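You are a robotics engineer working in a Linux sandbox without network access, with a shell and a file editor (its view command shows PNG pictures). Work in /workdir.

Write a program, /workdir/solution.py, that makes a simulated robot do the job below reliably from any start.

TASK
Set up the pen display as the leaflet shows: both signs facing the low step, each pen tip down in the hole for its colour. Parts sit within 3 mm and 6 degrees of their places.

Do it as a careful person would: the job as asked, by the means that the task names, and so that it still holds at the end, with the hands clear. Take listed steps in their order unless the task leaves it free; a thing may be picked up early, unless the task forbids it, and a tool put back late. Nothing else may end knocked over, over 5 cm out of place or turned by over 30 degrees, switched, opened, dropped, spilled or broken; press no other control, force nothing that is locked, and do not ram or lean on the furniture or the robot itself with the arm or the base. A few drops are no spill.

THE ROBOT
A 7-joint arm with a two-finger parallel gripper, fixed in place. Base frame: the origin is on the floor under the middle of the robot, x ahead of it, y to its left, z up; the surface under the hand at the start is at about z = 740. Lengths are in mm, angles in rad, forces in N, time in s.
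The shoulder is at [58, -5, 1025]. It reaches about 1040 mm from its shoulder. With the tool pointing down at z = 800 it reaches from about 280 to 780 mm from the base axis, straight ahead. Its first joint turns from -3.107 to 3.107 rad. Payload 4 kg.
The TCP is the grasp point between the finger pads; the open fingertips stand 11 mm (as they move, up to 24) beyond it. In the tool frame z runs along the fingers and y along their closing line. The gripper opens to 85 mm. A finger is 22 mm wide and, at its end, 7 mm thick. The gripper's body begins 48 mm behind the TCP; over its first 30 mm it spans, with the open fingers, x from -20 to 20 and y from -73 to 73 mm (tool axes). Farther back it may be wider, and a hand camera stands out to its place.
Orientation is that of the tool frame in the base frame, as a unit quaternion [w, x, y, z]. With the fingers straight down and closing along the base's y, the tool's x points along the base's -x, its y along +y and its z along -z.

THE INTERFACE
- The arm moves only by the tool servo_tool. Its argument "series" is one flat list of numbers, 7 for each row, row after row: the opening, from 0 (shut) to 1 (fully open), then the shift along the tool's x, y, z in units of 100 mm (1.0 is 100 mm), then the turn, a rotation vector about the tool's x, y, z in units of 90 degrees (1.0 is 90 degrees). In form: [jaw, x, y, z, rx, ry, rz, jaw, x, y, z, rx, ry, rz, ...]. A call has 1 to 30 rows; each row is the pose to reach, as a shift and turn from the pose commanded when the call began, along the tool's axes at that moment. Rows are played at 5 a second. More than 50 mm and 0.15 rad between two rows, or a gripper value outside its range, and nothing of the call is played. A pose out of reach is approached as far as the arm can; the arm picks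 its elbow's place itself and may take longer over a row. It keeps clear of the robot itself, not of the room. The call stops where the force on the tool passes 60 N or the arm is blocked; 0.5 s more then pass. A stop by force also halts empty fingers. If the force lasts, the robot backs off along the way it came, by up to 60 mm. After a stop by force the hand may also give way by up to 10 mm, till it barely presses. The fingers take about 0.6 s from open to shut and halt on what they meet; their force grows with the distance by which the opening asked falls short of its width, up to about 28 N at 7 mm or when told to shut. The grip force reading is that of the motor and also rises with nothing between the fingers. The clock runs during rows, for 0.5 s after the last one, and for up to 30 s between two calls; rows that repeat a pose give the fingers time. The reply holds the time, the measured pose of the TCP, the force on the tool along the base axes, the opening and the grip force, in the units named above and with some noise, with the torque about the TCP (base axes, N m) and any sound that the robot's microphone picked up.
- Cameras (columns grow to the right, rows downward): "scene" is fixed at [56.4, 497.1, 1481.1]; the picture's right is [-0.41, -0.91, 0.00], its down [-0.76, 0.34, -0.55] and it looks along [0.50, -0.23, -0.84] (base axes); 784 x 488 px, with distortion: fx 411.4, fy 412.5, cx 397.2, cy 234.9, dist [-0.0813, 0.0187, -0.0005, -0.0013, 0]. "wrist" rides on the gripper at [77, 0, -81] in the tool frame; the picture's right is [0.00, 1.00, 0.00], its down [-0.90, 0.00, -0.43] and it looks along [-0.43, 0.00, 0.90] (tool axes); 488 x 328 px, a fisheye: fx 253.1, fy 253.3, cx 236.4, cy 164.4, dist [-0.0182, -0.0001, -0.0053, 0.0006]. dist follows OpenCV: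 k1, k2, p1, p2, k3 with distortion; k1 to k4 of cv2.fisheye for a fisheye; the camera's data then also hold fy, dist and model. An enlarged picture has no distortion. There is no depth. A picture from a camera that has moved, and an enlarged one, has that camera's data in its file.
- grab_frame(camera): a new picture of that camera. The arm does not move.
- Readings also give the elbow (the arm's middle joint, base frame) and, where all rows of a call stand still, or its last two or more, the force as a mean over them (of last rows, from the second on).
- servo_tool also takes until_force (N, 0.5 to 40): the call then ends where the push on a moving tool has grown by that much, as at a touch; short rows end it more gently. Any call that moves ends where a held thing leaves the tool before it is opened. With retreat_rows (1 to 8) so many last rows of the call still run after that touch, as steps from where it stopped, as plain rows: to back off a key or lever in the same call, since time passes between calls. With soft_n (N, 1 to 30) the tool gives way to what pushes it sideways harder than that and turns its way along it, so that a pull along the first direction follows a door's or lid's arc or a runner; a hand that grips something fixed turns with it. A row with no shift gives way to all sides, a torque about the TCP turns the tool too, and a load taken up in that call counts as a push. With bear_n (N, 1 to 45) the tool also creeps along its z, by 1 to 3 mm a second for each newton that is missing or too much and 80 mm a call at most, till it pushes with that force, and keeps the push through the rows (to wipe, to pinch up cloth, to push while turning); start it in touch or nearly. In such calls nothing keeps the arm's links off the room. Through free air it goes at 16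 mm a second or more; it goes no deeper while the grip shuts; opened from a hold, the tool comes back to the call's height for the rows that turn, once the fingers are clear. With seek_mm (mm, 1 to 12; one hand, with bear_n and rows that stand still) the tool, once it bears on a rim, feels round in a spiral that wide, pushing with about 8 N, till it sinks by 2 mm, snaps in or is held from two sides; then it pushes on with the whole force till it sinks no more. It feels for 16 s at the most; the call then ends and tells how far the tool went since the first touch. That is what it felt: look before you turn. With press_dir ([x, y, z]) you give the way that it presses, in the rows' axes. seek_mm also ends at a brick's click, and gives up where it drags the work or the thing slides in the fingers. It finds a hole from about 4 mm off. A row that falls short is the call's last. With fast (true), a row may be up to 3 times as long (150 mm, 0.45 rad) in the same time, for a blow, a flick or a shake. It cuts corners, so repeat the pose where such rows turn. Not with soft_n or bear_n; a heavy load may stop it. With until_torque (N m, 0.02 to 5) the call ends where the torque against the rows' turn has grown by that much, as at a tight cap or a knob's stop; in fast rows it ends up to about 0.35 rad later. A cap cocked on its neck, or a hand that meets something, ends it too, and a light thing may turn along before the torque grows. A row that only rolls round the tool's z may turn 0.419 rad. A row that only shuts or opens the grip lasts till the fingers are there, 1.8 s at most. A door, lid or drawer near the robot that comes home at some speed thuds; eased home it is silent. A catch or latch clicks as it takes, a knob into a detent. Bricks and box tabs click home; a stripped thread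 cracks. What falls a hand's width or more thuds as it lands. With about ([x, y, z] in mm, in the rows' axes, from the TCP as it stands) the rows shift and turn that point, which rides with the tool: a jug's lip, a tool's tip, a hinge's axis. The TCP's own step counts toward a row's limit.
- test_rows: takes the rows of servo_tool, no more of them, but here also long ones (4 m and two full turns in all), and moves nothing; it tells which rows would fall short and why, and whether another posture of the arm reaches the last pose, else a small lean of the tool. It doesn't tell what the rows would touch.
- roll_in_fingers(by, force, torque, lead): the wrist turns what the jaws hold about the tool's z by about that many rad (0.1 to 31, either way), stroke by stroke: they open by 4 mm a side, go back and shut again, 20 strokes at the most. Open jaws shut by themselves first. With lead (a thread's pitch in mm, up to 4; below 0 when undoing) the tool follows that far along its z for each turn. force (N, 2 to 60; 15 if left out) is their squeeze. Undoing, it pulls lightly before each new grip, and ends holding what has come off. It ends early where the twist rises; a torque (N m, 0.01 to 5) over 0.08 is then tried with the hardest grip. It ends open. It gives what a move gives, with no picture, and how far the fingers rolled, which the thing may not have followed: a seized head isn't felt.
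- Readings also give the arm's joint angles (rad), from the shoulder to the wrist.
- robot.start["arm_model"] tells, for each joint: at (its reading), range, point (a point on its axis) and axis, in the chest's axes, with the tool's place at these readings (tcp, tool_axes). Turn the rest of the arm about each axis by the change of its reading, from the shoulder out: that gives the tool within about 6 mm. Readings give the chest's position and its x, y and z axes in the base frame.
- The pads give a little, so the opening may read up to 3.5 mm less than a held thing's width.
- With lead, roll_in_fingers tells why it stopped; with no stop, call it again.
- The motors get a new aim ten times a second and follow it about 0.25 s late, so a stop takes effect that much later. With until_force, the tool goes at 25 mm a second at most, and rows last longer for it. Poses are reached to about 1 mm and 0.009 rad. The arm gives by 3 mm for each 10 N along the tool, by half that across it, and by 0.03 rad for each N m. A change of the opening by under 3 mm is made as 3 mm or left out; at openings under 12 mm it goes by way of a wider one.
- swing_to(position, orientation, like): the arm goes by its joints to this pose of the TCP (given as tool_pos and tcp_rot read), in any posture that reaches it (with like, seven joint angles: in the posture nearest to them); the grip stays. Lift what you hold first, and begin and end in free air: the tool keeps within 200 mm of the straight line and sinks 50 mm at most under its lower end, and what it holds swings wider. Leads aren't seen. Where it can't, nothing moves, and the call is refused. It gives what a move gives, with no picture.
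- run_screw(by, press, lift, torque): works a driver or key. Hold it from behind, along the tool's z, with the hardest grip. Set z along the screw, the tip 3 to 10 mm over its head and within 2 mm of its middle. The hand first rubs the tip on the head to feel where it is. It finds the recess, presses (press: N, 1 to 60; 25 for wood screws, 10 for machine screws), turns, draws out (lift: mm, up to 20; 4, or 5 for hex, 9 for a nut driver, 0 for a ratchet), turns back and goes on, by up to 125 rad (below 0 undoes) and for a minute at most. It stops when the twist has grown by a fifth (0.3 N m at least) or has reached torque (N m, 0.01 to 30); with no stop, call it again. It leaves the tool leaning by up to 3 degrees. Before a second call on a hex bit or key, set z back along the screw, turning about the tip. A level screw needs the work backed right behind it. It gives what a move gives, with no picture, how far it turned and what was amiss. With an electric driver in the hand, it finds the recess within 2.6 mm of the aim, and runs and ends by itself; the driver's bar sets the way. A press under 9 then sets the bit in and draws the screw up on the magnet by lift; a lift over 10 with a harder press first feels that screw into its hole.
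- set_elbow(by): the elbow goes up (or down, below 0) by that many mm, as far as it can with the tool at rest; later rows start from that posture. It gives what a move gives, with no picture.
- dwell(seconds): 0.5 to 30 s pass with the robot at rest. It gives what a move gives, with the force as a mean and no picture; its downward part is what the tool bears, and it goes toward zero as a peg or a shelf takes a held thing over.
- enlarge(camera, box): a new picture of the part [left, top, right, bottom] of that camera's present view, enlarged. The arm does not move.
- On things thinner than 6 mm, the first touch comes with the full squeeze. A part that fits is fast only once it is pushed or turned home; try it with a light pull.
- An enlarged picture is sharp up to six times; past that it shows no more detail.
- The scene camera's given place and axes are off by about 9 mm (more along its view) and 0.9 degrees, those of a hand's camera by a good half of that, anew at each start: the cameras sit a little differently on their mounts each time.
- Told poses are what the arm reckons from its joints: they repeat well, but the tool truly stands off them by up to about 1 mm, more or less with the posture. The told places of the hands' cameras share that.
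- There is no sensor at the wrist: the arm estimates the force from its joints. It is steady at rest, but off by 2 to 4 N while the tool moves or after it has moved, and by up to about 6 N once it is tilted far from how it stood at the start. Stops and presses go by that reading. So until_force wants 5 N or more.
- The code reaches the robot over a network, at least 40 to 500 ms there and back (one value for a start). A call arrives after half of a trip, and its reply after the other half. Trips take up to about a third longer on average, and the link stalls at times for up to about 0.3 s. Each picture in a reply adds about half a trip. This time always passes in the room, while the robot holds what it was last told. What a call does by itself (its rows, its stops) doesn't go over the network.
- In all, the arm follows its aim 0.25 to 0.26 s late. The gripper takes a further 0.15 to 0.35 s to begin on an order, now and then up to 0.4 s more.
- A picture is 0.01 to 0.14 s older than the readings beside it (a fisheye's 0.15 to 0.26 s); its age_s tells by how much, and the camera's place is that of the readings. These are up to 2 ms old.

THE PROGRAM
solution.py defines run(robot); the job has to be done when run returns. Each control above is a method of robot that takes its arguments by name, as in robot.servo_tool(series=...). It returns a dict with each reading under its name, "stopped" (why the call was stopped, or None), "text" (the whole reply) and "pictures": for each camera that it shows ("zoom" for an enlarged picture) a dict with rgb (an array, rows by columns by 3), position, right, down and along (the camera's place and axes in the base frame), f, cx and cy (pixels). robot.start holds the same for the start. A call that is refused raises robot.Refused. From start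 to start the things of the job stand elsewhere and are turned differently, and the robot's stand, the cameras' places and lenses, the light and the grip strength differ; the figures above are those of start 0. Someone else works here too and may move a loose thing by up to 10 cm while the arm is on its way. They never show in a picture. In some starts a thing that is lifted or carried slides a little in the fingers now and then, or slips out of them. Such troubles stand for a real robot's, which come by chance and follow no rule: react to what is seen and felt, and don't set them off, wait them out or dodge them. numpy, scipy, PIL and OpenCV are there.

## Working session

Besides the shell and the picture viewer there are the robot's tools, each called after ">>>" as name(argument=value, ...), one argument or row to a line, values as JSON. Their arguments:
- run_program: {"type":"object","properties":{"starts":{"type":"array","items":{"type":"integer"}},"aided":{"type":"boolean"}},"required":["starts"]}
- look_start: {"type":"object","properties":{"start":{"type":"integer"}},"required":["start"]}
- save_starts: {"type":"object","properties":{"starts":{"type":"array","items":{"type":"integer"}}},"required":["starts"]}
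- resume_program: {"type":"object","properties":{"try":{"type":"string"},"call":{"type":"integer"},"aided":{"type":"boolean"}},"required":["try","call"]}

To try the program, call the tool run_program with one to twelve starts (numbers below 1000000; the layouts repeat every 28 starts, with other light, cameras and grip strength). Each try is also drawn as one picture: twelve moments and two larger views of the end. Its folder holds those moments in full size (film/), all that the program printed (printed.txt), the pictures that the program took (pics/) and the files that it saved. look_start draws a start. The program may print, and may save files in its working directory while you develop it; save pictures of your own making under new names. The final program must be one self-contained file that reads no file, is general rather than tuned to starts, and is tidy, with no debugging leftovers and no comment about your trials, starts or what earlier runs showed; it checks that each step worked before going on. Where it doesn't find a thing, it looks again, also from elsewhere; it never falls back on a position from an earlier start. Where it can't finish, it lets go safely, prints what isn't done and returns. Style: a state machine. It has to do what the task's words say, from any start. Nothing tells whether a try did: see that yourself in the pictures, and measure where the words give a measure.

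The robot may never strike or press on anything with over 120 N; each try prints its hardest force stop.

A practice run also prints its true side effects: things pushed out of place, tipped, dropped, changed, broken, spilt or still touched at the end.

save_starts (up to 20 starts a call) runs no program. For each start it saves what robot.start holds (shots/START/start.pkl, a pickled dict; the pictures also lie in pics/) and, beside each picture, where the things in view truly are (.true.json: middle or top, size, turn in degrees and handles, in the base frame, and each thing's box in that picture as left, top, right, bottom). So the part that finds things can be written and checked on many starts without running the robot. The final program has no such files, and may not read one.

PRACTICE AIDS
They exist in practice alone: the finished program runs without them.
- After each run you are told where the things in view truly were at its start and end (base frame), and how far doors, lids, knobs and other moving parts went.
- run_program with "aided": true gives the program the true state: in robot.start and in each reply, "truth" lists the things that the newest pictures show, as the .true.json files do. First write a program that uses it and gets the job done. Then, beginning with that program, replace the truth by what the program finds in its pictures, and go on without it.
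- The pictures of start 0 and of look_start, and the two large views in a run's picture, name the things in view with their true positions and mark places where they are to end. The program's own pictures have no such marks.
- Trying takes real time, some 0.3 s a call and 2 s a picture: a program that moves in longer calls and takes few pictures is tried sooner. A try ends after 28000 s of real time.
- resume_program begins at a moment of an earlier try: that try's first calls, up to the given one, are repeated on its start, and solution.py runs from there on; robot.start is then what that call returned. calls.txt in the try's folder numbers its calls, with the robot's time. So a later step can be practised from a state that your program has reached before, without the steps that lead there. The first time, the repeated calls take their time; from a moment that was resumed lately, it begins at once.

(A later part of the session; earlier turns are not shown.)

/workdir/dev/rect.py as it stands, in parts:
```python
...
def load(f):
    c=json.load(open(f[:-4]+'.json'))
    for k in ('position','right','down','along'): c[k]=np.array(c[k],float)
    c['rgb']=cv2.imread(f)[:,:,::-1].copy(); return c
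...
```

View /workdir/dev/a.png

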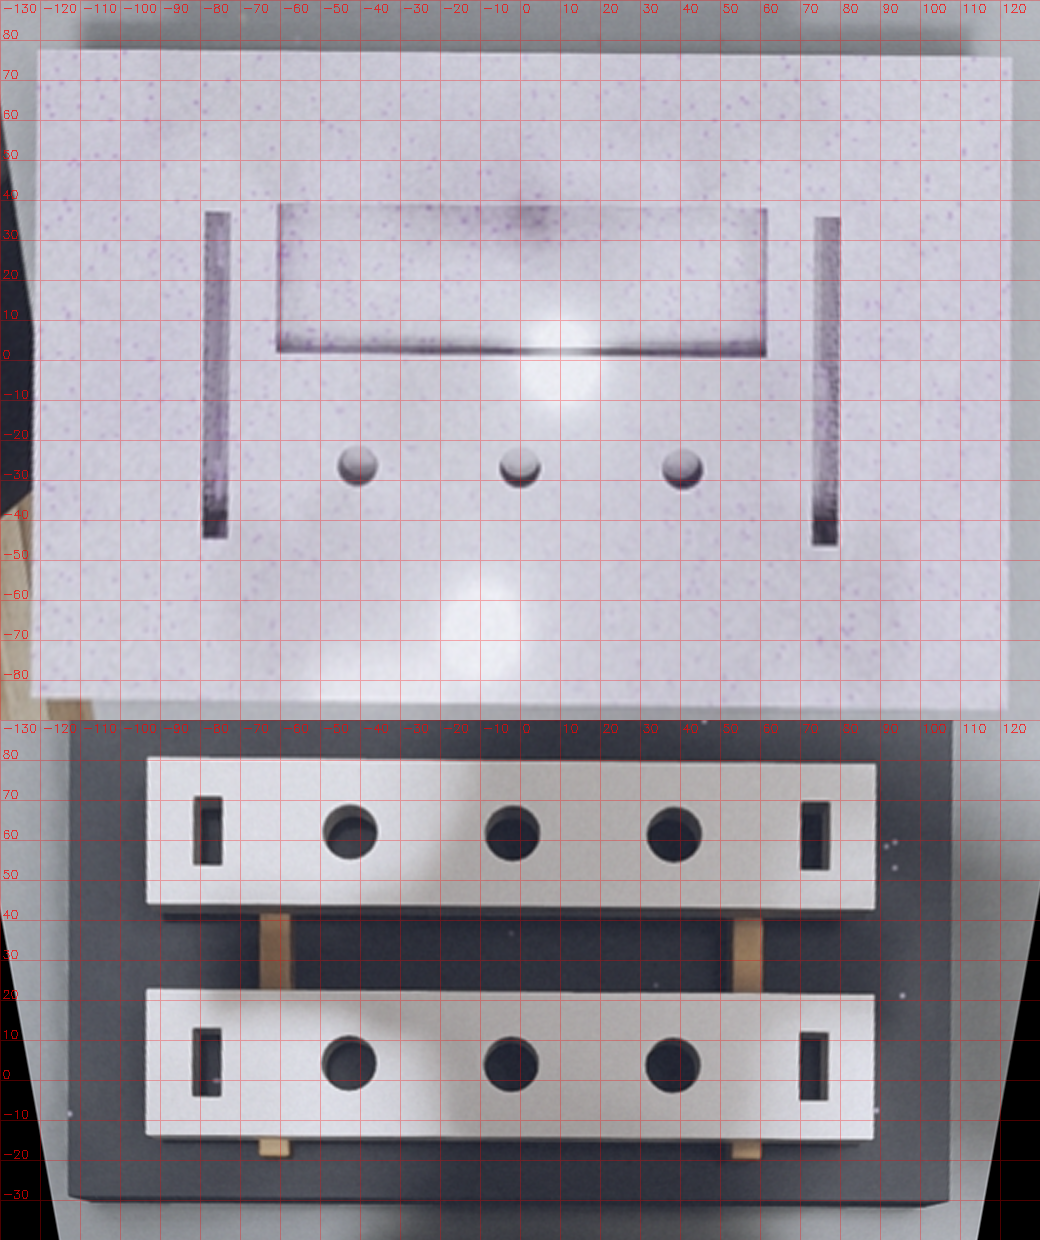

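View /workdir/dev/b.png

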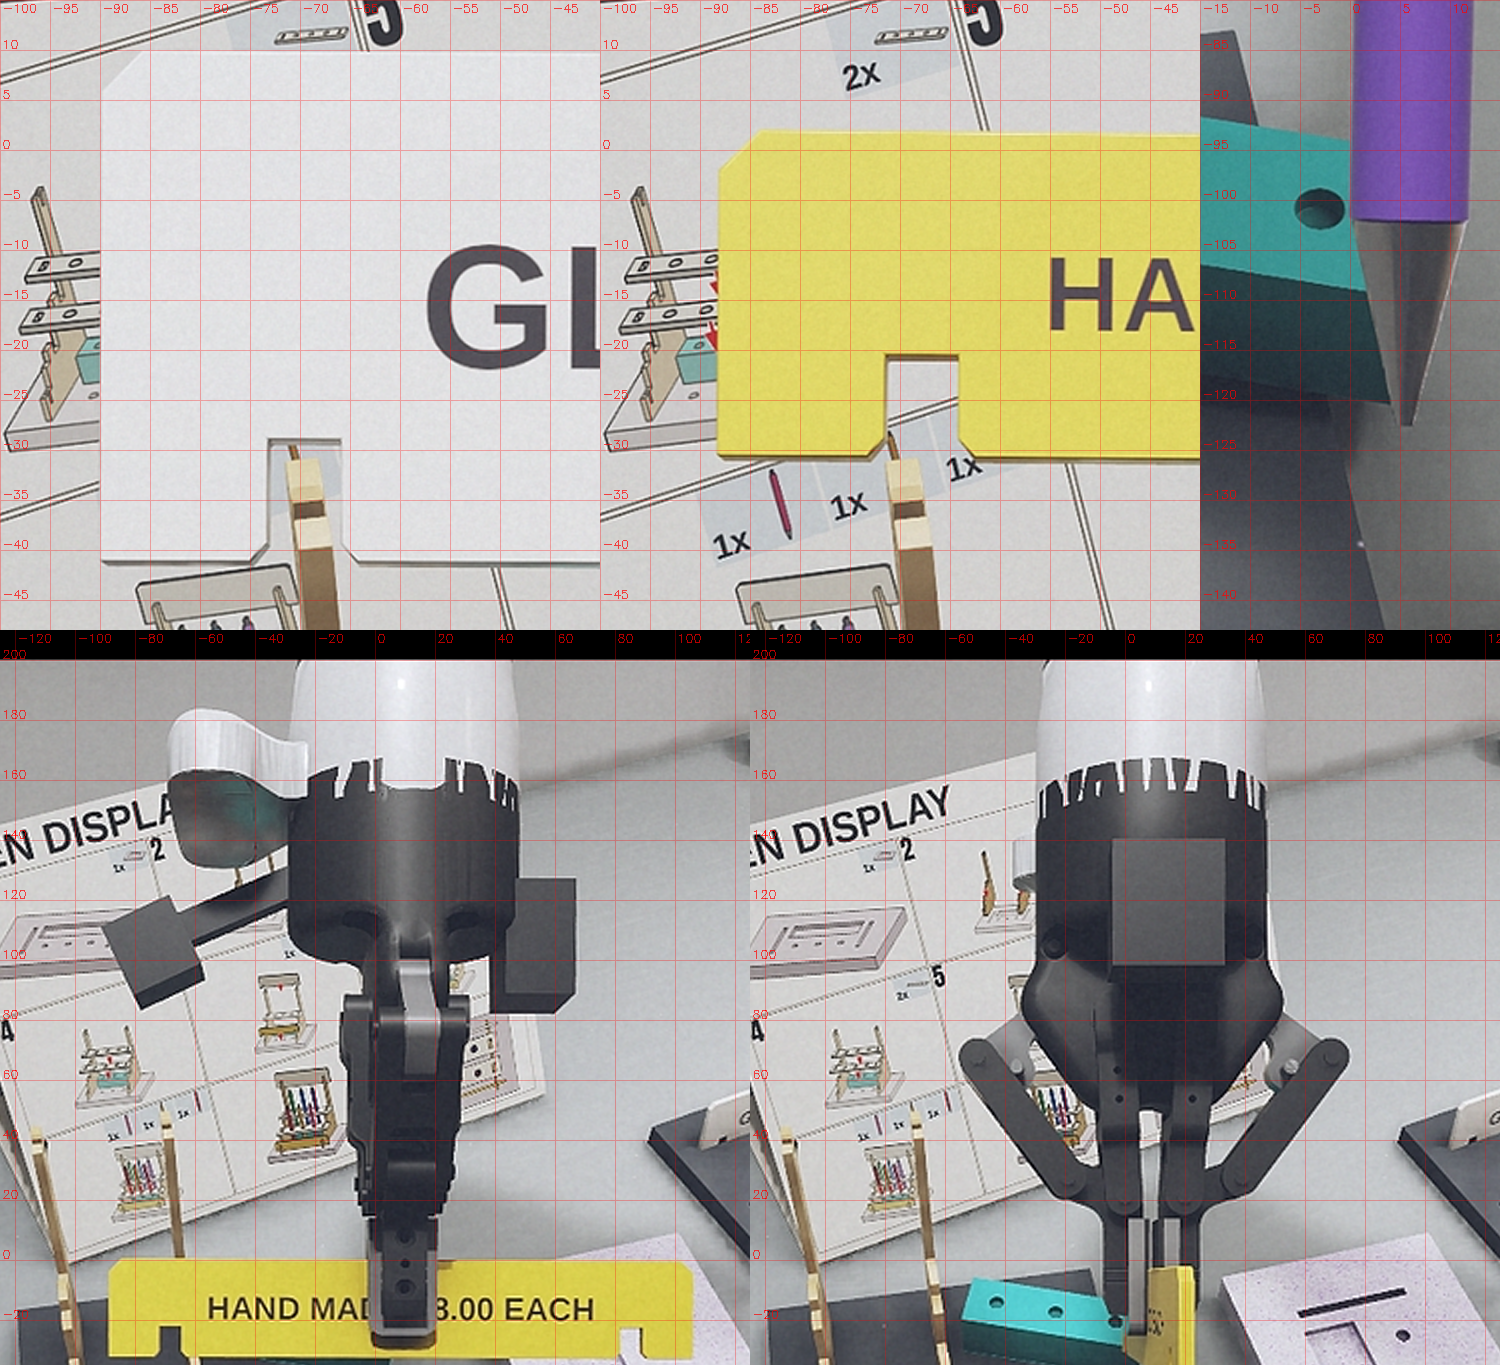

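```bash
cd /workdir/dev; cat > p1_geom.py <<'E'
"""Assembles the pen display: sides, riser, rails, signs and pens, in the leaflet's order.

Every part is found by fitting its edge model to pictures of the hand camera.
Lengths are in mm, angles in rad, poses are 4 x 4 matrices in the robot's base frame.
"""
import cv2
import numpy as np
from scipy.spatial.transform import Rotation

TABLE_Z = 740.0
UP = np.array([0.0, 0.0, 1.0])


# ---------------------------------------------------------------- poses

def pose(p=(0, 0, 0), turn=(0, 0, 0)):
    T = np.eye(4)
    T[:3, :3] = Rotation.from_rotvec(np.asarray(turn, float)).as_matrix()
    T[:3, 3] = p
    return T


def shift(x=0.0, y=0.0, z=0.0):
    return pose((x, y, z))


def flat(x, y, z, yaw):
    return pose((x, y, z), (0, 0, yaw))


def inv(T):
    out = np.eye(4)
    out[:3, :3] = T[:3, :3].T
    out[:3, 3] = -T[:3, :3].T @ T[:3, 3]
    return out


def apply(T, points):
    return np.asarray(points, float) @ T[:3, :3].T + T[:3, 3]


def twist(T):
    """A pose as six numbers: its shift and its rotation vector."""
    return np.r_[T[:3, 3], Rotation.from_matrix(T[:3, :3]).as_rotvec()]


def untwist(d):
    return pose(d[:3], d[3:])


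def turn_about(point, turn):
    return shift(*point) @ pose(turn=turn) @ shift(*-np.asarray(point, float))


def yaw_of(T):
    return np.arctan2(T[1, 0], T[0, 0])


def wrap(angle):
    return (angle + np.pi) % (2 * np.pi) - np.pi


def unit(v):
    return v / (np.linalg.norm(v, axis=-1, keepdims=True) + 1e-12)


def hand_down(p, yaw, lean=0.0):
    """Fingers down at p with the camera's side toward yaw; lean tips the wrist toward the camera's side."""
    return flat(*p, yaw) @ pose(turn=(0, lean, 0)) @ pose(turn=(np.pi, 0, 0))


# ---------------------------------------------------------------- shapes

class Shape:
    """Edges to look for, boxes that hide what is behind them, and turned sections (z0, r0, z1, r1)."""

    def __init__(self, edges, boxes, sections=(), spacing=2.5):
        self.boxes = np.array(boxes, float).reshape(-1, 2, 3)
        self.sections = sections
        self.spacing = spacing
        self.points, self.tangents, self.index = self.sample(edges)
        self.low, self.high = self.boxes[:, 0].min(0), self.boxes[:, 1].max(0)
        self.middle = (self.low + self.high) / 2

    def sample(self, edges):
        points, tangents, index = [np.zeros((0, 3))], [np.zeros((0, 3))], []
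        for k, (a, b) in enumerate(edges):
            a, b = np.array(a, float), np.array(b, float)
            length = np.linalg.norm(b - a)
            n = max(3 if length > 3.5 else 1, int(length / self.spacing))
            along = 0.5 + (np.arange(n) - (n - 1) / 2) / n * max(0.6, 1 - 2 / length)
            points.append(a + along[:, None] * (b - a))
            tangents.append(np.tile((b - a) / length, (n, 1)))
            index += [k] * n
        return np.vstack(points), np.vstack(tangents), np.array(index, int)

    def outline(self, eye):
        """Edge points and their directions, with the outline of the turned sections as seen from eye."""
        if not self.sections:
            return self.points, self.tangents
        side = unit(np.cross(UP, eye))
        edges = [(s * r0 * side + z0 * UP, s * r1 * side + z1 * UP)
                 for z0, r0, z1, r1 in self.sections for s in (-1, 1)]
        points, tangents, _ = self.sample(edges)
        return np.vstack([self.points, points]), np.vstack([self.tangents, tangents])

    def corners(self):
        return np.array([[b[i, 0], b[j, 1], b[k, 2]] for b in self.boxes
                         for i in (0, 1) for j in (0, 1) for k in (0, 1)])


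def loop(points):
    return list(zip(points, points[1:] + points[:1]))


def rectangle(x, y, z, dx, dy):
    return loop([(x + i * dx / 2, y + j * dy / 2, z) for i, j in ((-1, -1), (1, -1), (1, 1), (-1, 1))])


def circle(x, y, z, diameter):
    """Short tangents all round a circle."""
    r, edges = diameter / 2, []
    for a in np.arange(16) * np.pi / 8:
        c, s = np.cos(a), np.sin(a)
        edges.append(((x + r * c + s, y + r * s - c, z), (x + r * c - s, y + r * s + c, z)))
    return edges


def block(dx, dy, z0, z1, x=0.0, y=0.0):
    return [(x - dx / 2, y - dy / 2, z0), (x + dx / 2, y + dy / 2, z1)]


def block_edges(dx, dy, z0, z1, x=0.0, y=0.0):
    top, bottom = rectangle(x, y, z1, dx, dy), rectangle(x, y, z0, dx, dy)
    return top + bottom + [(a[0], b[0]) for a, b in zip(top, bottom)]


def plate_edges(profile, place, thickness):
    """Edges of a plate cut to a profile; place(u, v, w) gives the point at depth w."""
    faces = [[place(u, v, w) for u, v in profile] for w in (-thickness / 2, thickness / 2)]
    return loop(faces[0]) + loop(faces[1]) + list(zip(*faces))


def side_shape():
    profile = [(-40, -14), (40, -14), (40, 0), (68, 0), (68, 190), (61.4, 190), (59.4, 188), (59.4, 178),
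               (54.6, 178), (54.6, 188), (52.6, 190), (46, 190), (46, 80), (32, 80), (32, 92), (16, 92), (16, 80),
               (2, 80), (2, 48), (-14, 48), (-14, 60), (-30, 60), (-30, 48), (-43, 48), (-43, 26), (-49.6, 26),
               (-51.6, 24), (-51.6, 14), (-56.4, 14), (-56.4, 24), (-58.4, 26), (-66, 26), (-66, 0), (-40, 0)]
    spans = [(-40, 40, -14, 1), (-66, 68, 0, 14), (-66, -56.4, 0, 25), (-51.6, 68, 0, 25), (-43, 68, 0, 48),
             (-30, -14, 0, 60), (2, 68, 0, 80), (16, 32, 0, 92), (46, 68, 0, 178), (46, 54.6, 0, 189),
             (59.4, 68, 0, 189)]
    return Shape(plate_edges(profile, lambda u, v, w: (w, u, v), 6),
                 [[(-3, a, z0), (3, b, z1)] for a, b, z0, z1 in spans])


def sign_shape(height, notch):
    half = [(69.6, 0), (71.4, 1.8), (71.4, notch), (78.6, notch), (78.6, 1.8), (80.4, 0), (95, 0),
            (95, height - 4), (91, height)]
    profile = half + [(-u, v) for u, v in half[::-1]]
    return Shape(plate_edges(profile, lambda u, v, w: (u, w, v), 4),
                 [block(190, 4, notch, height - 4), block(182, 4, notch, height), block(142.8, 4, 0, height),
                  block(16.4, 4, 0, height - 4, x=86.8), block(16.4, 4, 0, height - 4, x=-86.8)])


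def holes(y, z, diameter):
    return [edge for x in (-40, 0, 40) for edge in circle(x, y, z, diameter)]


BASE = Shape(rectangle(0, 0, 0, 240, 160) + rectangle(-75, 0, 0, 6.5, 80.6) + rectangle(75, 0, 0, 6.5, 80.6)
             + rectangle(0, 24, 0, 120.8, 36.8) + holes(-22, 0, 10), [block(240, 160, -24, 0)])
SIDE = side_shape()
RISER = Shape(block_edges(120, 36, 0, 38) + holes(0, 38, 10), [block(120, 36, 0, 38)])
RAIL = Shape(block_edges(180, 36, 0, 8) + holes(0, 8, 13.5) + rectangle(-75, 0, 8, 7, 17) + rectangle(75, 0, 8, 7, 17),
             [block(180, 36, 0, 8)])
HEADER = sign_shape(50, 12)
PRICE = sign_shape(32, 10)
PEN = Shape([], [block(7.7, 7.7, 14, 136), block(1, 1, 0, 145)],
            sections=[(0, 0.7, 20, 5.5), (20, 5.5, 134, 5.5), (134, 5.5, 138, 4), (138, 3, 145, 3)])
PARTS_BOARD = Shape(rectangle(0, 0, 0, 230, 280),
                    [block(230, 280, -18, 0), block(8, 104, 0, 8, -62, -80), block(8, 104, 0, 8, 62, -80)], spacing=4)
PEN_BOARD = Shape(rectangle(0, 0, 0, 230, 280) + rectangle(0, -100, 40, 160, 30) + rectangle(0, -40, 40, 160, 30),
                  [block(230, 280, -18, 0), block(160, 30, 0, 40, 0, -100), block(160, 30, 0, 40, 0, -40)], spacing=4)


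def hand_boxes(width):
    """Boxes round the hand in the tool frame, at this opening."""
    w = width / 2
    reach = 24.5 - 13 * (width / 85) ** 2
    return np.array([[(-12, w, reach - 40), (12, w + 15, reach)], [(-12, -w - 15, reach - 40), (12, -w, reach)],
                     [(-20, w - 1, -50), (20, w + 32, reach - 37)], [(-20, -w - 32, -50), (20, 1 - w, reach - 37)],
                     [(-21, -75, -85), (21, 75, -44)]], float)

E
cat > p2_vision.py <<'E'

# ---------------------------------------------------------------- vision

class View:
    """One picture with its lens. The camera stands at carrier @ mount."""

    def __init__(self, picture, carrier, mount, width=None):
        self.lens = picture
        self.rgb = np.asarray(picture["rgb"], np.float32)
        self.carrier, self.mount, self.width = carrier, mount, width
        self.soft = cv2.GaussianBlur(self.rgb, (0, 0), 0.8)
        self.valid = np.ones(self.rgb.shape[:2], np.uint8)
        if picture.get("model") == "fisheye":
            self.valid = (cv2.blur(self.rgb.max(2), (3, 3)) > 8).astype(np.uint8)
        self.valid = cv2.erode(self.valid, np.ones((7, 7), np.uint8), borderValue=0)
        self.fields = {}

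    @property
    def camera(self):
        return self.carrier @ self.mount

    def project(self, points):
        """Pixels of points given in the camera's frame."""
        lens, x, y, z = self.lens, points[..., 0], points[..., 1], points[..., 2]
        k = lens.get("dist", (0, 0, 0, 0))
        if lens.get("model") == "fisheye":
            r = np.hypot(x, y) + 1e-9
            t = np.minimum(np.arctan2(r, z), 1.4)
            t2 = t * t
            gain = t * (1 + t2 * (k[0] + t2 * (k[1] + t2 * (k[2] + t2 * k[3])))) / r
            x, y = x * gain, y * gain
        else:
            z = np.maximum(z, 1.0)
            x, y = x / z, y / z
            r2 = np.minimum(x * x + y * y, 3.0)
            gain = 1 + r2 * (k[0] + r2 * k[1])
            x, y = (x * gain + 2 * k[2] * x * y + k[3] * (r2 + 2 * x * x),
                    y * gain + 2 * k[3] * x * y + k[2] * (r2 + 2 * y * y))
        return np.stack([lens["cx"] + lens["f"] * x, lens["cy"] + lens.get("fy", lens["f"]) * y], -1)

    def pixels(self, points):
        return self.project(apply(inv(self.camera), points))

    def inside(self, pixels):
        h, w = self.valid.shape
        return self.valid[np.clip(pixels[..., 1], 0, h - 1).astype(int), np.clip(pixels[..., 0], 0, w - 1).astype(int)] > 0

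    def field(self, blur):
        if blur not in self.fields:
            self.fields[blur] = cv2.GaussianBlur(edge_field(self.soft) * self.valid[..., None], (0, 0), blur)
        return self.fields[blur]

    def unhidden(self, points, others):
        """Which points are in the picture, with neither the hand nor one of the other solids in front."""
        free = self.inside(self.pixels(points))
        eye = self.camera[:3, 3]
        if self.width is not None:
            others = list(others) + [(hand_boxes(self.width), self.carrier, 0.0)]
        for boxes, T, margin in others:
            back = inv(T)
            free[free] = ~ray_hits(apply(back, eye), apply(back, points[free]), boxes, margin)
        return free

    def top_down(self, z, centre, half, step):
        """The picture laid onto a level plane, and the points of that plane."""
        ticks = np.arange(-half, half + step / 2, step)
        x, y = np.meshgrid(centre[0] + ticks, centre[1] + ticks)
        points = np.stack([x, y, np.full_like(x, z)], -1)
        return lookup(self.soft, self.pixels(points)), points


def lookup(image, pixels):
    """Interpolated values of an image at an array of pixels."""
    flat_pixels = pixels.reshape(-1, 2).astype(np.float32)
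    count = len(flat_pixels)
    padded = np.zeros((-(-max(count, 1) // 1024) * 1024, 2), np.float32)
    padded[:count] = flat_pixels
    values = cv2.remap(image, padded.reshape(-1, 1024, 2), None, cv2.INTER_LINEAR, borderMode=cv2.BORDER_REPLICATE)
    return values.reshape(len(padded), -1)[:count].reshape(pixels.shape[:-1] + image.shape[2:])


def edge_field(image, floor=3.5):
    """Edge direction as a doubled angle; its length nears 1 on any clear edge."""
    gx = cv2.Sobel(image, cv2.CV_32F, 1, 0, scale=0.125)
    gy = cv2.Sobel(image, cv2.CV_32F, 0, 1, scale=0.125)
    xx, yy, xy = (gx * gx).sum(2), (gy * gy).sum(2), (gx * gy).sum(2)
    energy = xx + yy + 1e-6
    size = np.sqrt(energy)
    crest = size / (cv2.dilate(size, np.ones((5, 5), np.uint8)) + 1e-6)
    return np.stack([xx - yy, 2 * xy], -1) * (crest ** 2 / (energy + floor ** 2))[..., None]


def ray_hits(eye, points, boxes, margin):
    """Which rays from eye to the points pass through one of the boxes, grown by margin."""
    rays = points - eye
    rays = np.where(np.abs(rays) < 1e-9, 1e-9, rays)[:, None]
    a, b = (boxes[:, 0] - margin - eye) / rays, (boxes[:, 1] + margin - eye) / rays
    enter, leave = np.minimum(a, b).max(2), np.maximum(a, b).min(2)
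    return ((enter < leave) & (enter < 1) & (leave > 0)).any(1)


def visible_edges(shape, T, view, others):
    """The shape's edge points, with their directions, that the view should show."""
    eye = apply(inv(T), view.camera[:3, 3])
    points, tangents = shape.outline(eye)
    keep = np.linalg.norm(np.cross(unit(points - eye), tangents), axis=1) > 0.2
    if not shape.sections:
        keep &= ~ray_hits(eye, points, shape.boxes, -0.02)
    keep[keep] = view.unhidden(apply(T, points[keep]), others)
    return points[keep], tangents[keep]


def normals_in(view, to_camera, points, tangents):
    at = view.project(apply(to_camera, points))
    along = unit(view.project(apply(to_camera, points + 0.2 * tangents)) - at)
    return at, np.stack([-along[:, 1], along[:, 0]], -1)


def find_edges(view, at, normals, reach):
    """For each point, the distance along its normal to the likeliest edge within reach, and a weight for it."""
    steps = np.arange(-reach - 1.5, reach + 1.51, 0.5)
    along = np.stack([normals[:, 1], -normals[:, 0]], -1)
    line = at[:, None] + steps[None, :, None] * normals[:, None]
    profile = sum(lookup(view.soft, line + k * along[:, None]) for k in (-1.2, 0, 1.2)) / 3
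    slope = np.linalg.norm(profile[:, 2:] - profile[:, :-2], axis=2)
    before, here, after = slope[:, :-2], slope[:, 1:-1], slope[:, 2:]
    places = steps[2:-2]
    merit = np.where((here >= before) & (here > after) & (here > 2.0), np.sqrt(here), 0) * np.exp(-(places / reach) ** 2)
    rows, best = np.arange(len(at)), merit.argmax(1)
    before, here, after = before[rows, best], here[rows, best], after[rows, best]
    offset = places[best] + 0.25 * (before - after) / np.minimum(before - 2 * here + after, -1e-6)
    found = merit[rows, best] > 0
    return np.where(found, offset, 0), np.where(found, here ** 2 / (here ** 2 + 25), 0)


def edge_terms(shape, T, view, others, reach):
    """Edge distances in one view, their weights, and how they change with a twist of the shape."""
    points, tangents = visible_edges(shape, T, view, others)
    to_camera = inv(view.camera) @ T
    at, normals = normals_in(view, to_camera, points, tangents)
    offsets, weights = find_edges(view, at, normals, reach)
    gradient = np.stack([((view.project(apply(to_camera, points + 0.01 * axis)) - at) * normals).sum(1) / 0.01
                         for axis in np.eye(3)], -1)
    return offsets, weights, np.hstack([gradient, np.cross(points, gradient)]), points


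class Fit:
    """A fitted pose, the share of the expected edge points that were found, and their number."""

    def __init__(self, T, share, count):
        self.T, self.share, self.count = T, share, count

    def good(self, share=0.5, count=30):
        return self.share >= share and self.count >= count


def refine(shape, T, views, others, spread, reaches=(4, 3, 2, 1.5, 1.5), prior=None):
    """Pulls the pose onto the edges. spread is the doubt about prior, as a twist in the shape's frame."""
    prior = T if prior is None else prior
    stiffness = np.diag(4.0 / np.asarray(spread, float) ** 2)
    offsets = weights = np.zeros(0)
    for reach in reaches:
        terms = [edge_terms(shape, T, view, others, reach) for view in views]
        offsets, weights, slopes = (np.concatenate([t[k] for t in terms]) for k in range(3))
        step, drift = np.zeros(6), twist(inv(prior) @ T)
        for scale in (reach, reach / 2, reach / 3, reach / 3):
            w = weights / (1 + ((offsets - slopes @ step) / scale) ** 2) ** 2
            step = np.linalg.solve((slopes.T * w) @ slopes + stiffness, (slopes.T * w) @ offsets - stiffness @ drift)
        offsets = offsets - slopes @ step
        T = T @ untwist(step)
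    found = (np.abs(offsets) < 0.9) & (weights > 0.2)
    return Fit(T, found.mean() if len(found) else 0.0, int(found.sum()))


def edge_scores(shape, T, twists, view, others, blur):
    """How well the picture's edges agree with the shape at each of these twists from T."""
    points, tangents = visible_edges(shape, T, view, others)
    if len(points) < 8:
        return np.zeros(len(twists))
    stride = 1 + len(points) // 220
    points, tangents = points[::stride], tangents[::stride]
    to_camera = inv(view.camera) @ T
    turns = (to_camera[:3, :3] @ Rotation.from_rotvec(twists[:, 3:]).as_matrix()).transpose(0, 2, 1)
    moved = points @ turns + apply(to_camera, twists[:, :3])[:, None]
    at = view.project(moved)
    along = unit(view.project(moved + 0.2 * tangents @ turns) - at)
    field = lookup(view.field(blur), at)
    tx, ty = along[..., 0], along[..., 1]
    return (field[..., 0] * (ty * ty - tx * tx) - field[..., 1] * 2 * tx * ty).mean(1)


def hunt(shape, T, views, others, spread, tries=1500):
    """The best fit among poses scattered round T by spread."""
    spread = np.asarray(spread, float)
    rng = np.random.default_rng(0)
    cloud = rng.normal(size=(tries, 6)) * spread * rng.uniform(0.2, 1.3, (tries, 1))
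    for blur, scatter in ((3.0, 0.25), (1.8, 0.1), (1.0, 0.0)):
        score = sum(edge_scores(shape, T, cloud, view, others, blur) for view in views)
        leaders = cloud[np.argsort(-score)[:25]]
        cloud = np.vstack([leaders, np.repeat(leaders, 20, 0) + rng.normal(size=(500, 6)) * spread * scatter])
    starts = [np.zeros(6), leaders[0], leaders[8]]
    fits = [refine(shape, T @ untwist(d), views, others, spread, prior=T) for d in starts]
    return max(fits, key=lambda fit: fit.share * np.sqrt(fit.count))


def sweep(shape, T, view, others, half, yaws, keep=4):
    """Likely poses of a shape that lies like T, anywhere within half of T and turned by one of the yaws."""
    step = float(np.clip(np.linalg.norm(view.camera[:3, 3] - T[:3, 3]) / view.lens["f"], 1.0 + half / 300, 3.0))
    points, tangents = apply(T, shape.points) - T[:3, 3], shape.tangents @ T[:3, :3].T
    levels, counts = np.unique(np.round(points[np.abs(tangents[:, 2]) < 0.1, 2] + 0.01), return_counts=True)
    level = levels[np.argmax(counts + 0.01 * levels)]
    chosen = (np.abs(points[:, 2] - level) < 0.6) & (np.abs(tangents[:, 2]) < 0.1)
    points, angles = points[chosen, :2], np.arctan2(tangents[chosen, 1], tangents[chosen, 0]) + np.pi / 2
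    radius = int(np.linalg.norm(points, axis=1).max() / step) + 2
    image, plane = view.top_down(T[2, 3] + level, T[:2, 3], half + radius * step, step)
    seen = view.unhidden(plane.reshape(-1, 3), others).reshape(plane.shape[:2])
    field = cv2.GaussianBlur(edge_field(image) * seen[..., None], (0, 0), 1.2).astype(np.float32)
    best, best_yaw = None, None
    for yaw in yaws:
        c, s = np.cos(yaw), np.sin(yaw)
        cells = np.round(points @ np.array([[c, s], [-s, c]]) / step).astype(int) + radius
        stencil = np.zeros((2 * radius + 1, 2 * radius + 1, 2), np.float32)
        np.add.at(stencil, (cells[:, 1], cells[:, 0]),
                  np.stack([np.cos(2 * (angles + yaw)), np.sin(2 * (angles + yaw))], -1))
        score = cv2.matchTemplate(field, stencil, cv2.TM_CCORR)
        if best is None:
            best, best_yaw = score, np.full(score.shape, yaw)
        best_yaw[score > best] = yaw
        best = np.maximum(best, score)
    poses = []
    for _ in range(keep):
        row, column = np.unravel_index(best.argmax(), best.shape)
        found = flat(0, 0, 0, best_yaw[row, column]) @ T
        found[:3, 3] = [*plane[row + radius, column + radius, :2], T[2, 3]]
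        poses.append(found)
        cv2.circle(best, (int(column), int(row)), int(12 / step), -1e9, -1)
    return poses

E
cat > off.py <<'E'
# offline helpers
import sys, json, pickle, glob, os, time
sys.path.insert(0,'/workdir/dev')
src=''.join(open(f).read() for f in sorted(glob.glob('/workdir/dev/p[0-9]_*.py')))
exec(compile(src,'core','exec'))
np.set_printoptions(precision=3,suppress=True,linewidth=170)
def told(p):
    T=np.eye(4); T[:3,:3]=Rotation.from_matrix(np.array([p['right'],p['down'],p['along']]).T).as_matrix(); T[:3,3]=p['position']; return T
s_,c_=0.4308,0.9024
M0=np.eye(4); M0[:3,:3]=Rotation.from_matrix(np.array([[0,1,0],[-c_,0,-s_],[-s_,0,c_]]).T).as_matrix(); M0[:3,3]=[77.2,0,-81.4]
def loadpic(f):
    p=json.load(open(f[:-4]+'.json')); p['rgb']=cv2.imread(f)[:,:,::-1].copy(); return p
def wview(p,mount=None,width=85):
    if isinstance(p,str): p=loadpic(p)
    return View(p,told(p)@inv(M0),M0.copy() if mount is None else mount,width)
def sview(p):
    if isinstance(p,str): p=loadpic(p)
    return View(p,np.eye(4),told(p))
def draw(view,items,others=(),sc=2):
    im=cv2.resize(view.rgb.astype(np.uint8),None,fx=sc,fy=sc,interpolation=cv2.INTER_CUBIC)
    for shape,T in items:
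        o,w,_,pts=edge_terms(shape,T,view,others,1.5)
        u=view.pixels(apply(T,pts))
        for (x,y),ok in zip(u,(abs(o)<0.9)&(w>0.2)):
            cv2.circle(im,(int(((x+.5)*sc-.5)*16),int(((y+.5)*sc-.5)*16)),14,(0,255,0) if ok else (255,0,0),-1,cv2.LINE_AA,4)
    return im
def save(ims,nc=3,f='/workdir/dev/a.png'):
    H=max(i.shape[0] for i in ims); W=max(i.shape[1] for i in ims); nr=(len(ims)+nc-1)//nc
    M=np.zeros((H*nr,W*nc,3),np.uint8)
    for k,i in enumerate(ims):
        r,c=divmod(k,nc); M[r*H:r*H+i.shape[0],c*W:c*W+i.shape[1]]=i
    cv2.imwrite(f,M[:,:,::-1])
def truth(i):
    T={}
    for c in ('scene','wrist'):
        for t in json.load(open(f'/workdir/shots/{i}/pics/000_{c}.true.json'))['things']: T[(t['name'],tuple(t['centre']))]=t
    return list(T.values())
E
cat > t.py <<'E'
from off import *
for i in range(28):
    s=pickle.load(open(f'/workdir/shots/{i}/start.pkl','rb')); tr=truth(i)
    b=[t for t in tr if t['name']=='resin base'][0]
    out=f'{i} '
    for v in (sview(s['pictures']['scene']),wview(s['pictures']['wrist'])):
        t0=time.time()
        c=sweep(BASE,flat(400,300,764,0),v,[],450,np.arange(0,2*np.pi,0.06),keep=4)
        fits=[refine(BASE,T@flat(0,0,0,a),[v],[],[5,5,8,.015,.015,.05]) for T in c for a in (0,np.pi)]
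        fits.sort(key=lambda f:-f.share*np.sqrt(f.count)); f=fits[0]
        out+=f"| {f.T[0,3]-b['centre'][0]:6.1f} {f.T[1,3]-b['centre'][1]:6.1f} {np.degrees(wrap(yaw_of(f.T)-np.radians(b['yaw']))):6.1f} s{f.share:.2f} n{f.count} 2nd {fits[1].share:.2f} {time.time()-t0:.1f}s"
    print(out)
E
python3 t.py
```

```text
0 |   -4.5   -3.3   -0.1 s0.99 n623 2nd 0.76 1.3s|    2.3    1.8   -0.6 s0.96 n608 2nd 0.73 1.4s
1 |    4.9   10.9   -0.4 s0.93 n587 2nd 0.75 1.3s|   -5.6   -4.9   -0.8 s0.91 n572 2nd 0.91 1.3s
2 |    2.1   -4.5   -0.1 s1.00 n630 2nd 1.00 1.2s|  -13.8    0.9   -0.3 s0.99 n333 2nd 0.71 1.2s
3 |    1.0    9.3    0.7 s0.95 n599 2nd 0.91 0.8s|    2.4    1.7   -0.0 s0.95 n601 2nd 0.73 1.3s
4 |  -10.3    5.4    1.0 s0.99 n623 2nd 0.98 1.1s|    0.2   -2.0    0.0 s0.99 n624 2nd 0.75 1.2s
5 |    4.1   -5.6   -0.2 s1.00 n632 2nd 0.79 1.2s|   -7.0    1.1    0.3 s0.99 n528 2nd 0.99 1.2s
6 |   -4.1   11.2    0.2 s0.99 n625 2nd 0.73 1.1s|   -1.1    4.1   -0.1 s0.97 n614 2nd 0.74 1.2s
7 |    8.4    0.3    0.5 s0.74 n469 2nd 0.59 1.1s|   -0.0   -6.9    0.0 s0.92 n580 2nd 0.75 1.2s
8 |   11.0    8.2    0.2 s0.98 n617 2nd 0.98 1.1s|   -3.7    8.6   -0.2 s0.95 n603 2nd 0.95 1.2s
9 |   -0.2   -8.4    0.6 s1.00 n631 2nd 0.79 1.2s|    2.6    3.2    0.2 s0.99 n626 2nd 0.76 1.2s
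10 |   -4.7    6.9   -0.9 s1.00 n629 2nd 0.73 1.1s|    5.8   -2.2    0.2 s0.95 n599 2nd 0.74 1.3s
11 |   12.2   -1.6    1.1 s0.96 n608 2nd 0.75 1.2s|   -2.5   -0.4    0.6 s0.97 n615 2nd 0.73 1.3s
12 |   -3.2   -5.4   -0.2 s1.00 n632 2nd 1.00 1.2s|    1.9   -3.5    0.3 s0.97 n586 2nd 0.72 1.3s
13 |   -8.8    9.3   -0.1 s0.97 n616 2nd 0.97 1.2s|   -5.3   -2.4   -0.2 s0.98 n622 2nd 0.98 1.2s
14 |    1.2    8.5    0.3 s0.93 n586 2nd 0.75 1.1s|    4.0   -1.5   -0.2 s0.94 n546 2nd 0.72 1.3s
15 |    1.9    9.0   -0.0 s0.96 n604 2nd 0.74 1.2s|   -1.4   -4.9   -0.6 s0.97 n606 2nd 0.73 1.3s
16 |  -14.5    5.2    1.6 s0.96 n605 2nd 0.87 1.2s|    2.6    7.2    0.3 s0.91 n566 2nd 0.71 1.4s
17 |   -1.4   -5.3    0.5 s0.81 n514 2nd 0.73 1.1s|   -5.0   -2.4   -0.1 s0.92 n421 2nd 0.83 1.3s
18 |   18.5    0.9    0.2 s1.00 n631 2nd 0.75 1.2s|    4.3   -7.6   -0.8 s0.97 n615 2nd 0.74 1.3s
19 |    5.5  -18.3    0.7 s0.99 n624 2nd 0.75 1.3s|    2.7   -6.9   -0.9 s0.96 n604 2nd 0.73 1.4s
20 |   -4.4   -5.9   -0.1 s0.89 n562 2nd 0.67 1.3s|   -1.4    0.9   -0.4 s0.91 n573 2nd 0.81 1.4s
21 |   -0.0   -0.9   -0.0 s0.96 n607 2nd 0.76 1.4s|   -1.7   -7.4   -0.9 s0.80 n504 2nd 0.66 1.4s
22 |    1.2  -12.4   -0.9 s0.98 n622 2nd 0.74 1.6s|   -7.6   -2.0   -0.4 s0.94 n596 2nd 0.94 1.6s
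23 |  -14.2    7.9   -0.5 s0.90 n568 2nd 0.70 1.3s|    3.9    3.1   -0.1 s0.96 n596 2nd 0.95 1.4s
24 |    1.3    5.9    0.1 s0.95 n600 2nd 0.74 1.3s|    2.2   -2.7   -0.4 s0.95 n603 2nd 0.74 1.4s
25 |    1.4  -20.0    0.2 s0.96 n608 2nd 0.96 1.2s|   -0.5   -6.2   -0.3 s0.98 n574 2nd 0.98 1.6s
26 |   -2.1   -0.8   -0.1 s0.95 n600 2nd 0.76 1.2s|   -2.7    3.8    0.1 s0.93 n588 2nd 0.93 1.3s
27 |  -12.1   -4.2    0.7 s0.96 n609 2nd 0.72 1.2s|   -1.2    7.0    0.7 s0.99 n624 2nd 0.74 1.3s
```

```bash
cd /workdir/dev; cat > t.py <<'E'
from off import *
for i in range(28):
    s=pickle.load(open(f'/workdir/shots/{i}/start.pkl','rb')); tr=truth(i)
    def P(t,z): return flat(t['centre'][0],t['centre'][1],z,np.radians(t['yaw']))
    g=lambda n:[t for t in tr if t['name']==n]
    Q=P(g('price sign')[0],758)@shift(0,-40)
    rails=g('pen rail'); rl=[P(t,766) for t in rails]
    out=f'{i:2d} '
    for v in (sview(s['pictures']['scene']),wview(s['pictures']['wrist'])):
      for shape,z,tt,ya in ((PEN_BOARD,758,[Q],2*np.pi),(RAIL,766,rl,np.pi),(RISER,758,[P(t,758) for t in g('riser block')],np.pi)):
        c=sweep(shape,flat(400,300,z,0),v,[],600,np.arange(0,ya,0.06),keep=5)
        fits=[refine(shape,T,[v],[],[5,5,8,.015,.015,.05]) for T in c]
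        fits.sort(key=lambda f:-f.share*np.sqrt(f.count)); f=fits[0]
        d=min([np.linalg.norm(f.T[:2,3]-T[:2,3]) for T in tt]+[999])
        out+=f"| {d:4.0f} s{f.share:.2f} n{f.count:3d} "
      out+=' ||'
    print(out)
E
python3 t.py
```

```text
 0 |  545 s0.61 n245 |    5 s0.79 n264 |    5 s0.92 n258  |||    3 s0.70 n253 |    4 s0.95 n335 |  194 s0.82 n229  ||
 1 |  544 s0.71 n315 |    9 s0.92 n303 |   10 s0.94 n206  |||  540 s0.68 n280 |    5 s0.72 n242 |  144 s0.77 n193  ||
 2 |  585 s0.61 n268 |    5 s1.00 n331 |   10 s0.87 n217  |||   49 s0.58 n212 |  717 s0.62 n206 |  600 s0.60 n150  ||
 3 |   12 s0.79 n347 |   26 s0.82 n288 |   31 s0.98 n274  |||    9 s0.67 n227 |    7 s0.79 n276 |    5 s0.97 n270  ||
 4 |   11 s0.76 n303 |   14 s0.99 n348 |   13 s0.96 n269  |||  562 s0.84 n168 |  607 s0.70 n231 |    3 s0.95 n201  ||
 5 |   46 s0.61 n258 |    6 s0.81 n284 |    6 s0.91 n255  |||    8 s0.74 n295 |  986 s0.68 n238 |  894 s0.50 n139  ||
 6 |    8 s0.79 n348 |   10 s0.95 n335 |   11 s0.75 n187  |||   14 s0.70 n251 |  585 s0.61 n167 |    1 s0.88 n191  ||
 7 |    8 s0.76 n337 |    7 s0.99 n348 |    7 s0.78 n172  |||    9 s0.83 n152 |  747 s0.52 n184 |    7 s0.77 n214  ||
 8 |   17 s0.80 n342 |   12 s0.99 n303 |   11 s0.94 n263  |||    9 s0.73 n321 |   10 s0.95 n334 |   10 s0.90 n250  ||
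 9 |    4 s0.64 n283 |   13 s0.75 n265 |   11 s0.89 n249  |||   80 s0.86 n166 |  565 s0.54 n163 |    1 s0.90 n252  ||
10 |   35 s0.57 n253 |   11 s0.91 n320 |    8 s1.00 n279  |||  563 s0.66 n225 |    7 s0.74 n248 |  137 s0.77 n216  ||
11 |   15 s0.61 n261 |   10 s0.94 n327 |    9 s1.00 n220  |||   14 s0.65 n226 |  584 s0.52 n136 |    4 s0.91 n253  ||
12 |    8 s0.92 n405 |    6 s1.00 n351 |  128 s0.76 n213  |||   12 s0.95 n178 |    5 s0.95 n315 |    6 s0.88 n190  ||
13 |   23 s0.83 n354 |   12 s0.93 n309 |   12 s1.00 n186  |||    7 s0.75 n304 |  148 s0.54 n188 |    7 s0.95 n263  ||
14 |    9 s0.67 n294 |    7 s0.95 n332 |    4 s0.81 n179  |||  596 s0.67 n265 |    8 s0.74 n260 |  126 s0.78 n219  ||
15 |  560 s0.67 n297 |    7 s1.00 n350 |    7 s0.79 n190  |||    6 s0.68 n269 |  122 s0.76 n176 |    2 s0.98 n226  ||
16 |   13 s0.76 n315 |   22 s0.99 n348 |   20 s0.96 n269  |||   34 s0.86 n101 |    6 s0.98 n324 |    7 s0.98 n246  ||
17 |  610 s0.69 n307 |   12 s0.93 n309 |  118 s0.80 n194  |||    9 s0.80 n290 |  772 s0.61 n201 |  908 s0.56 n156  ||
18 |  564 s0.56 n248 |   11 s0.75 n263 |   13 s0.81 n225  |||    5 s0.77 n196 |  608 s0.50 n170 |   10 s0.94 n263  ||
19 |  538 s0.61 n271 |   25 s0.78 n260 |   21 s0.92 n257  |||   10 s0.74 n280 |  856 s0.75 n254 |    6 s0.98 n273  ||
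20 |    6 s0.73 n321 |    7 s1.00 n350 |    6 s1.00 n219  |||  508 s0.68 n294 |    2 s0.70 n234 |    3 s0.84 n234  ||
21 |    2 s0.90 n382 |    4 s0.81 n284 |    3 s1.00 n220  |||    4 s0.84 n347 |  295 s0.59 n207 |  167 s0.47 n131  ||
22 |  558 s0.58 n242 |   12 s0.80 n266 |   13 s0.96 n261  |||   11 s0.89 n393 |  729 s0.60 n210 |    8 s0.99 n276  ||
23 |  556 s0.63 n277 |   15 s0.95 n318 |   14 s0.83 n194  |||    5 s0.82 n203 |  509 s0.64 n206 |  200 s0.54 n152  ||
24 |   12 s0.74 n317 |    5 s0.80 n280 |    6 s0.96 n225  |||    2 s0.76 n208 |  550 s0.56 n196 |    4 s0.89 n249  ||
25 |   20 s0.63 n264 |   29 s0.94 n329 |   29 s0.88 n246  |||    4 s0.85 n329 |  973 s0.76 n267 |   10 s0.96 n201  ||
26 |    4 s0.65 n276 |    1 s0.79 n264 |    1 s0.78 n217  |||   27 s0.77 n215 |  287 s0.56 n196 |  243 s0.54 n151  ||
27 |   13 s0.71 n314 |   16 s0.92 n323 |   15 s0.94 n234  |||   10 s0.77 n325 |  617 s0.52 n177 |   12 s0.97 n270  ||
```

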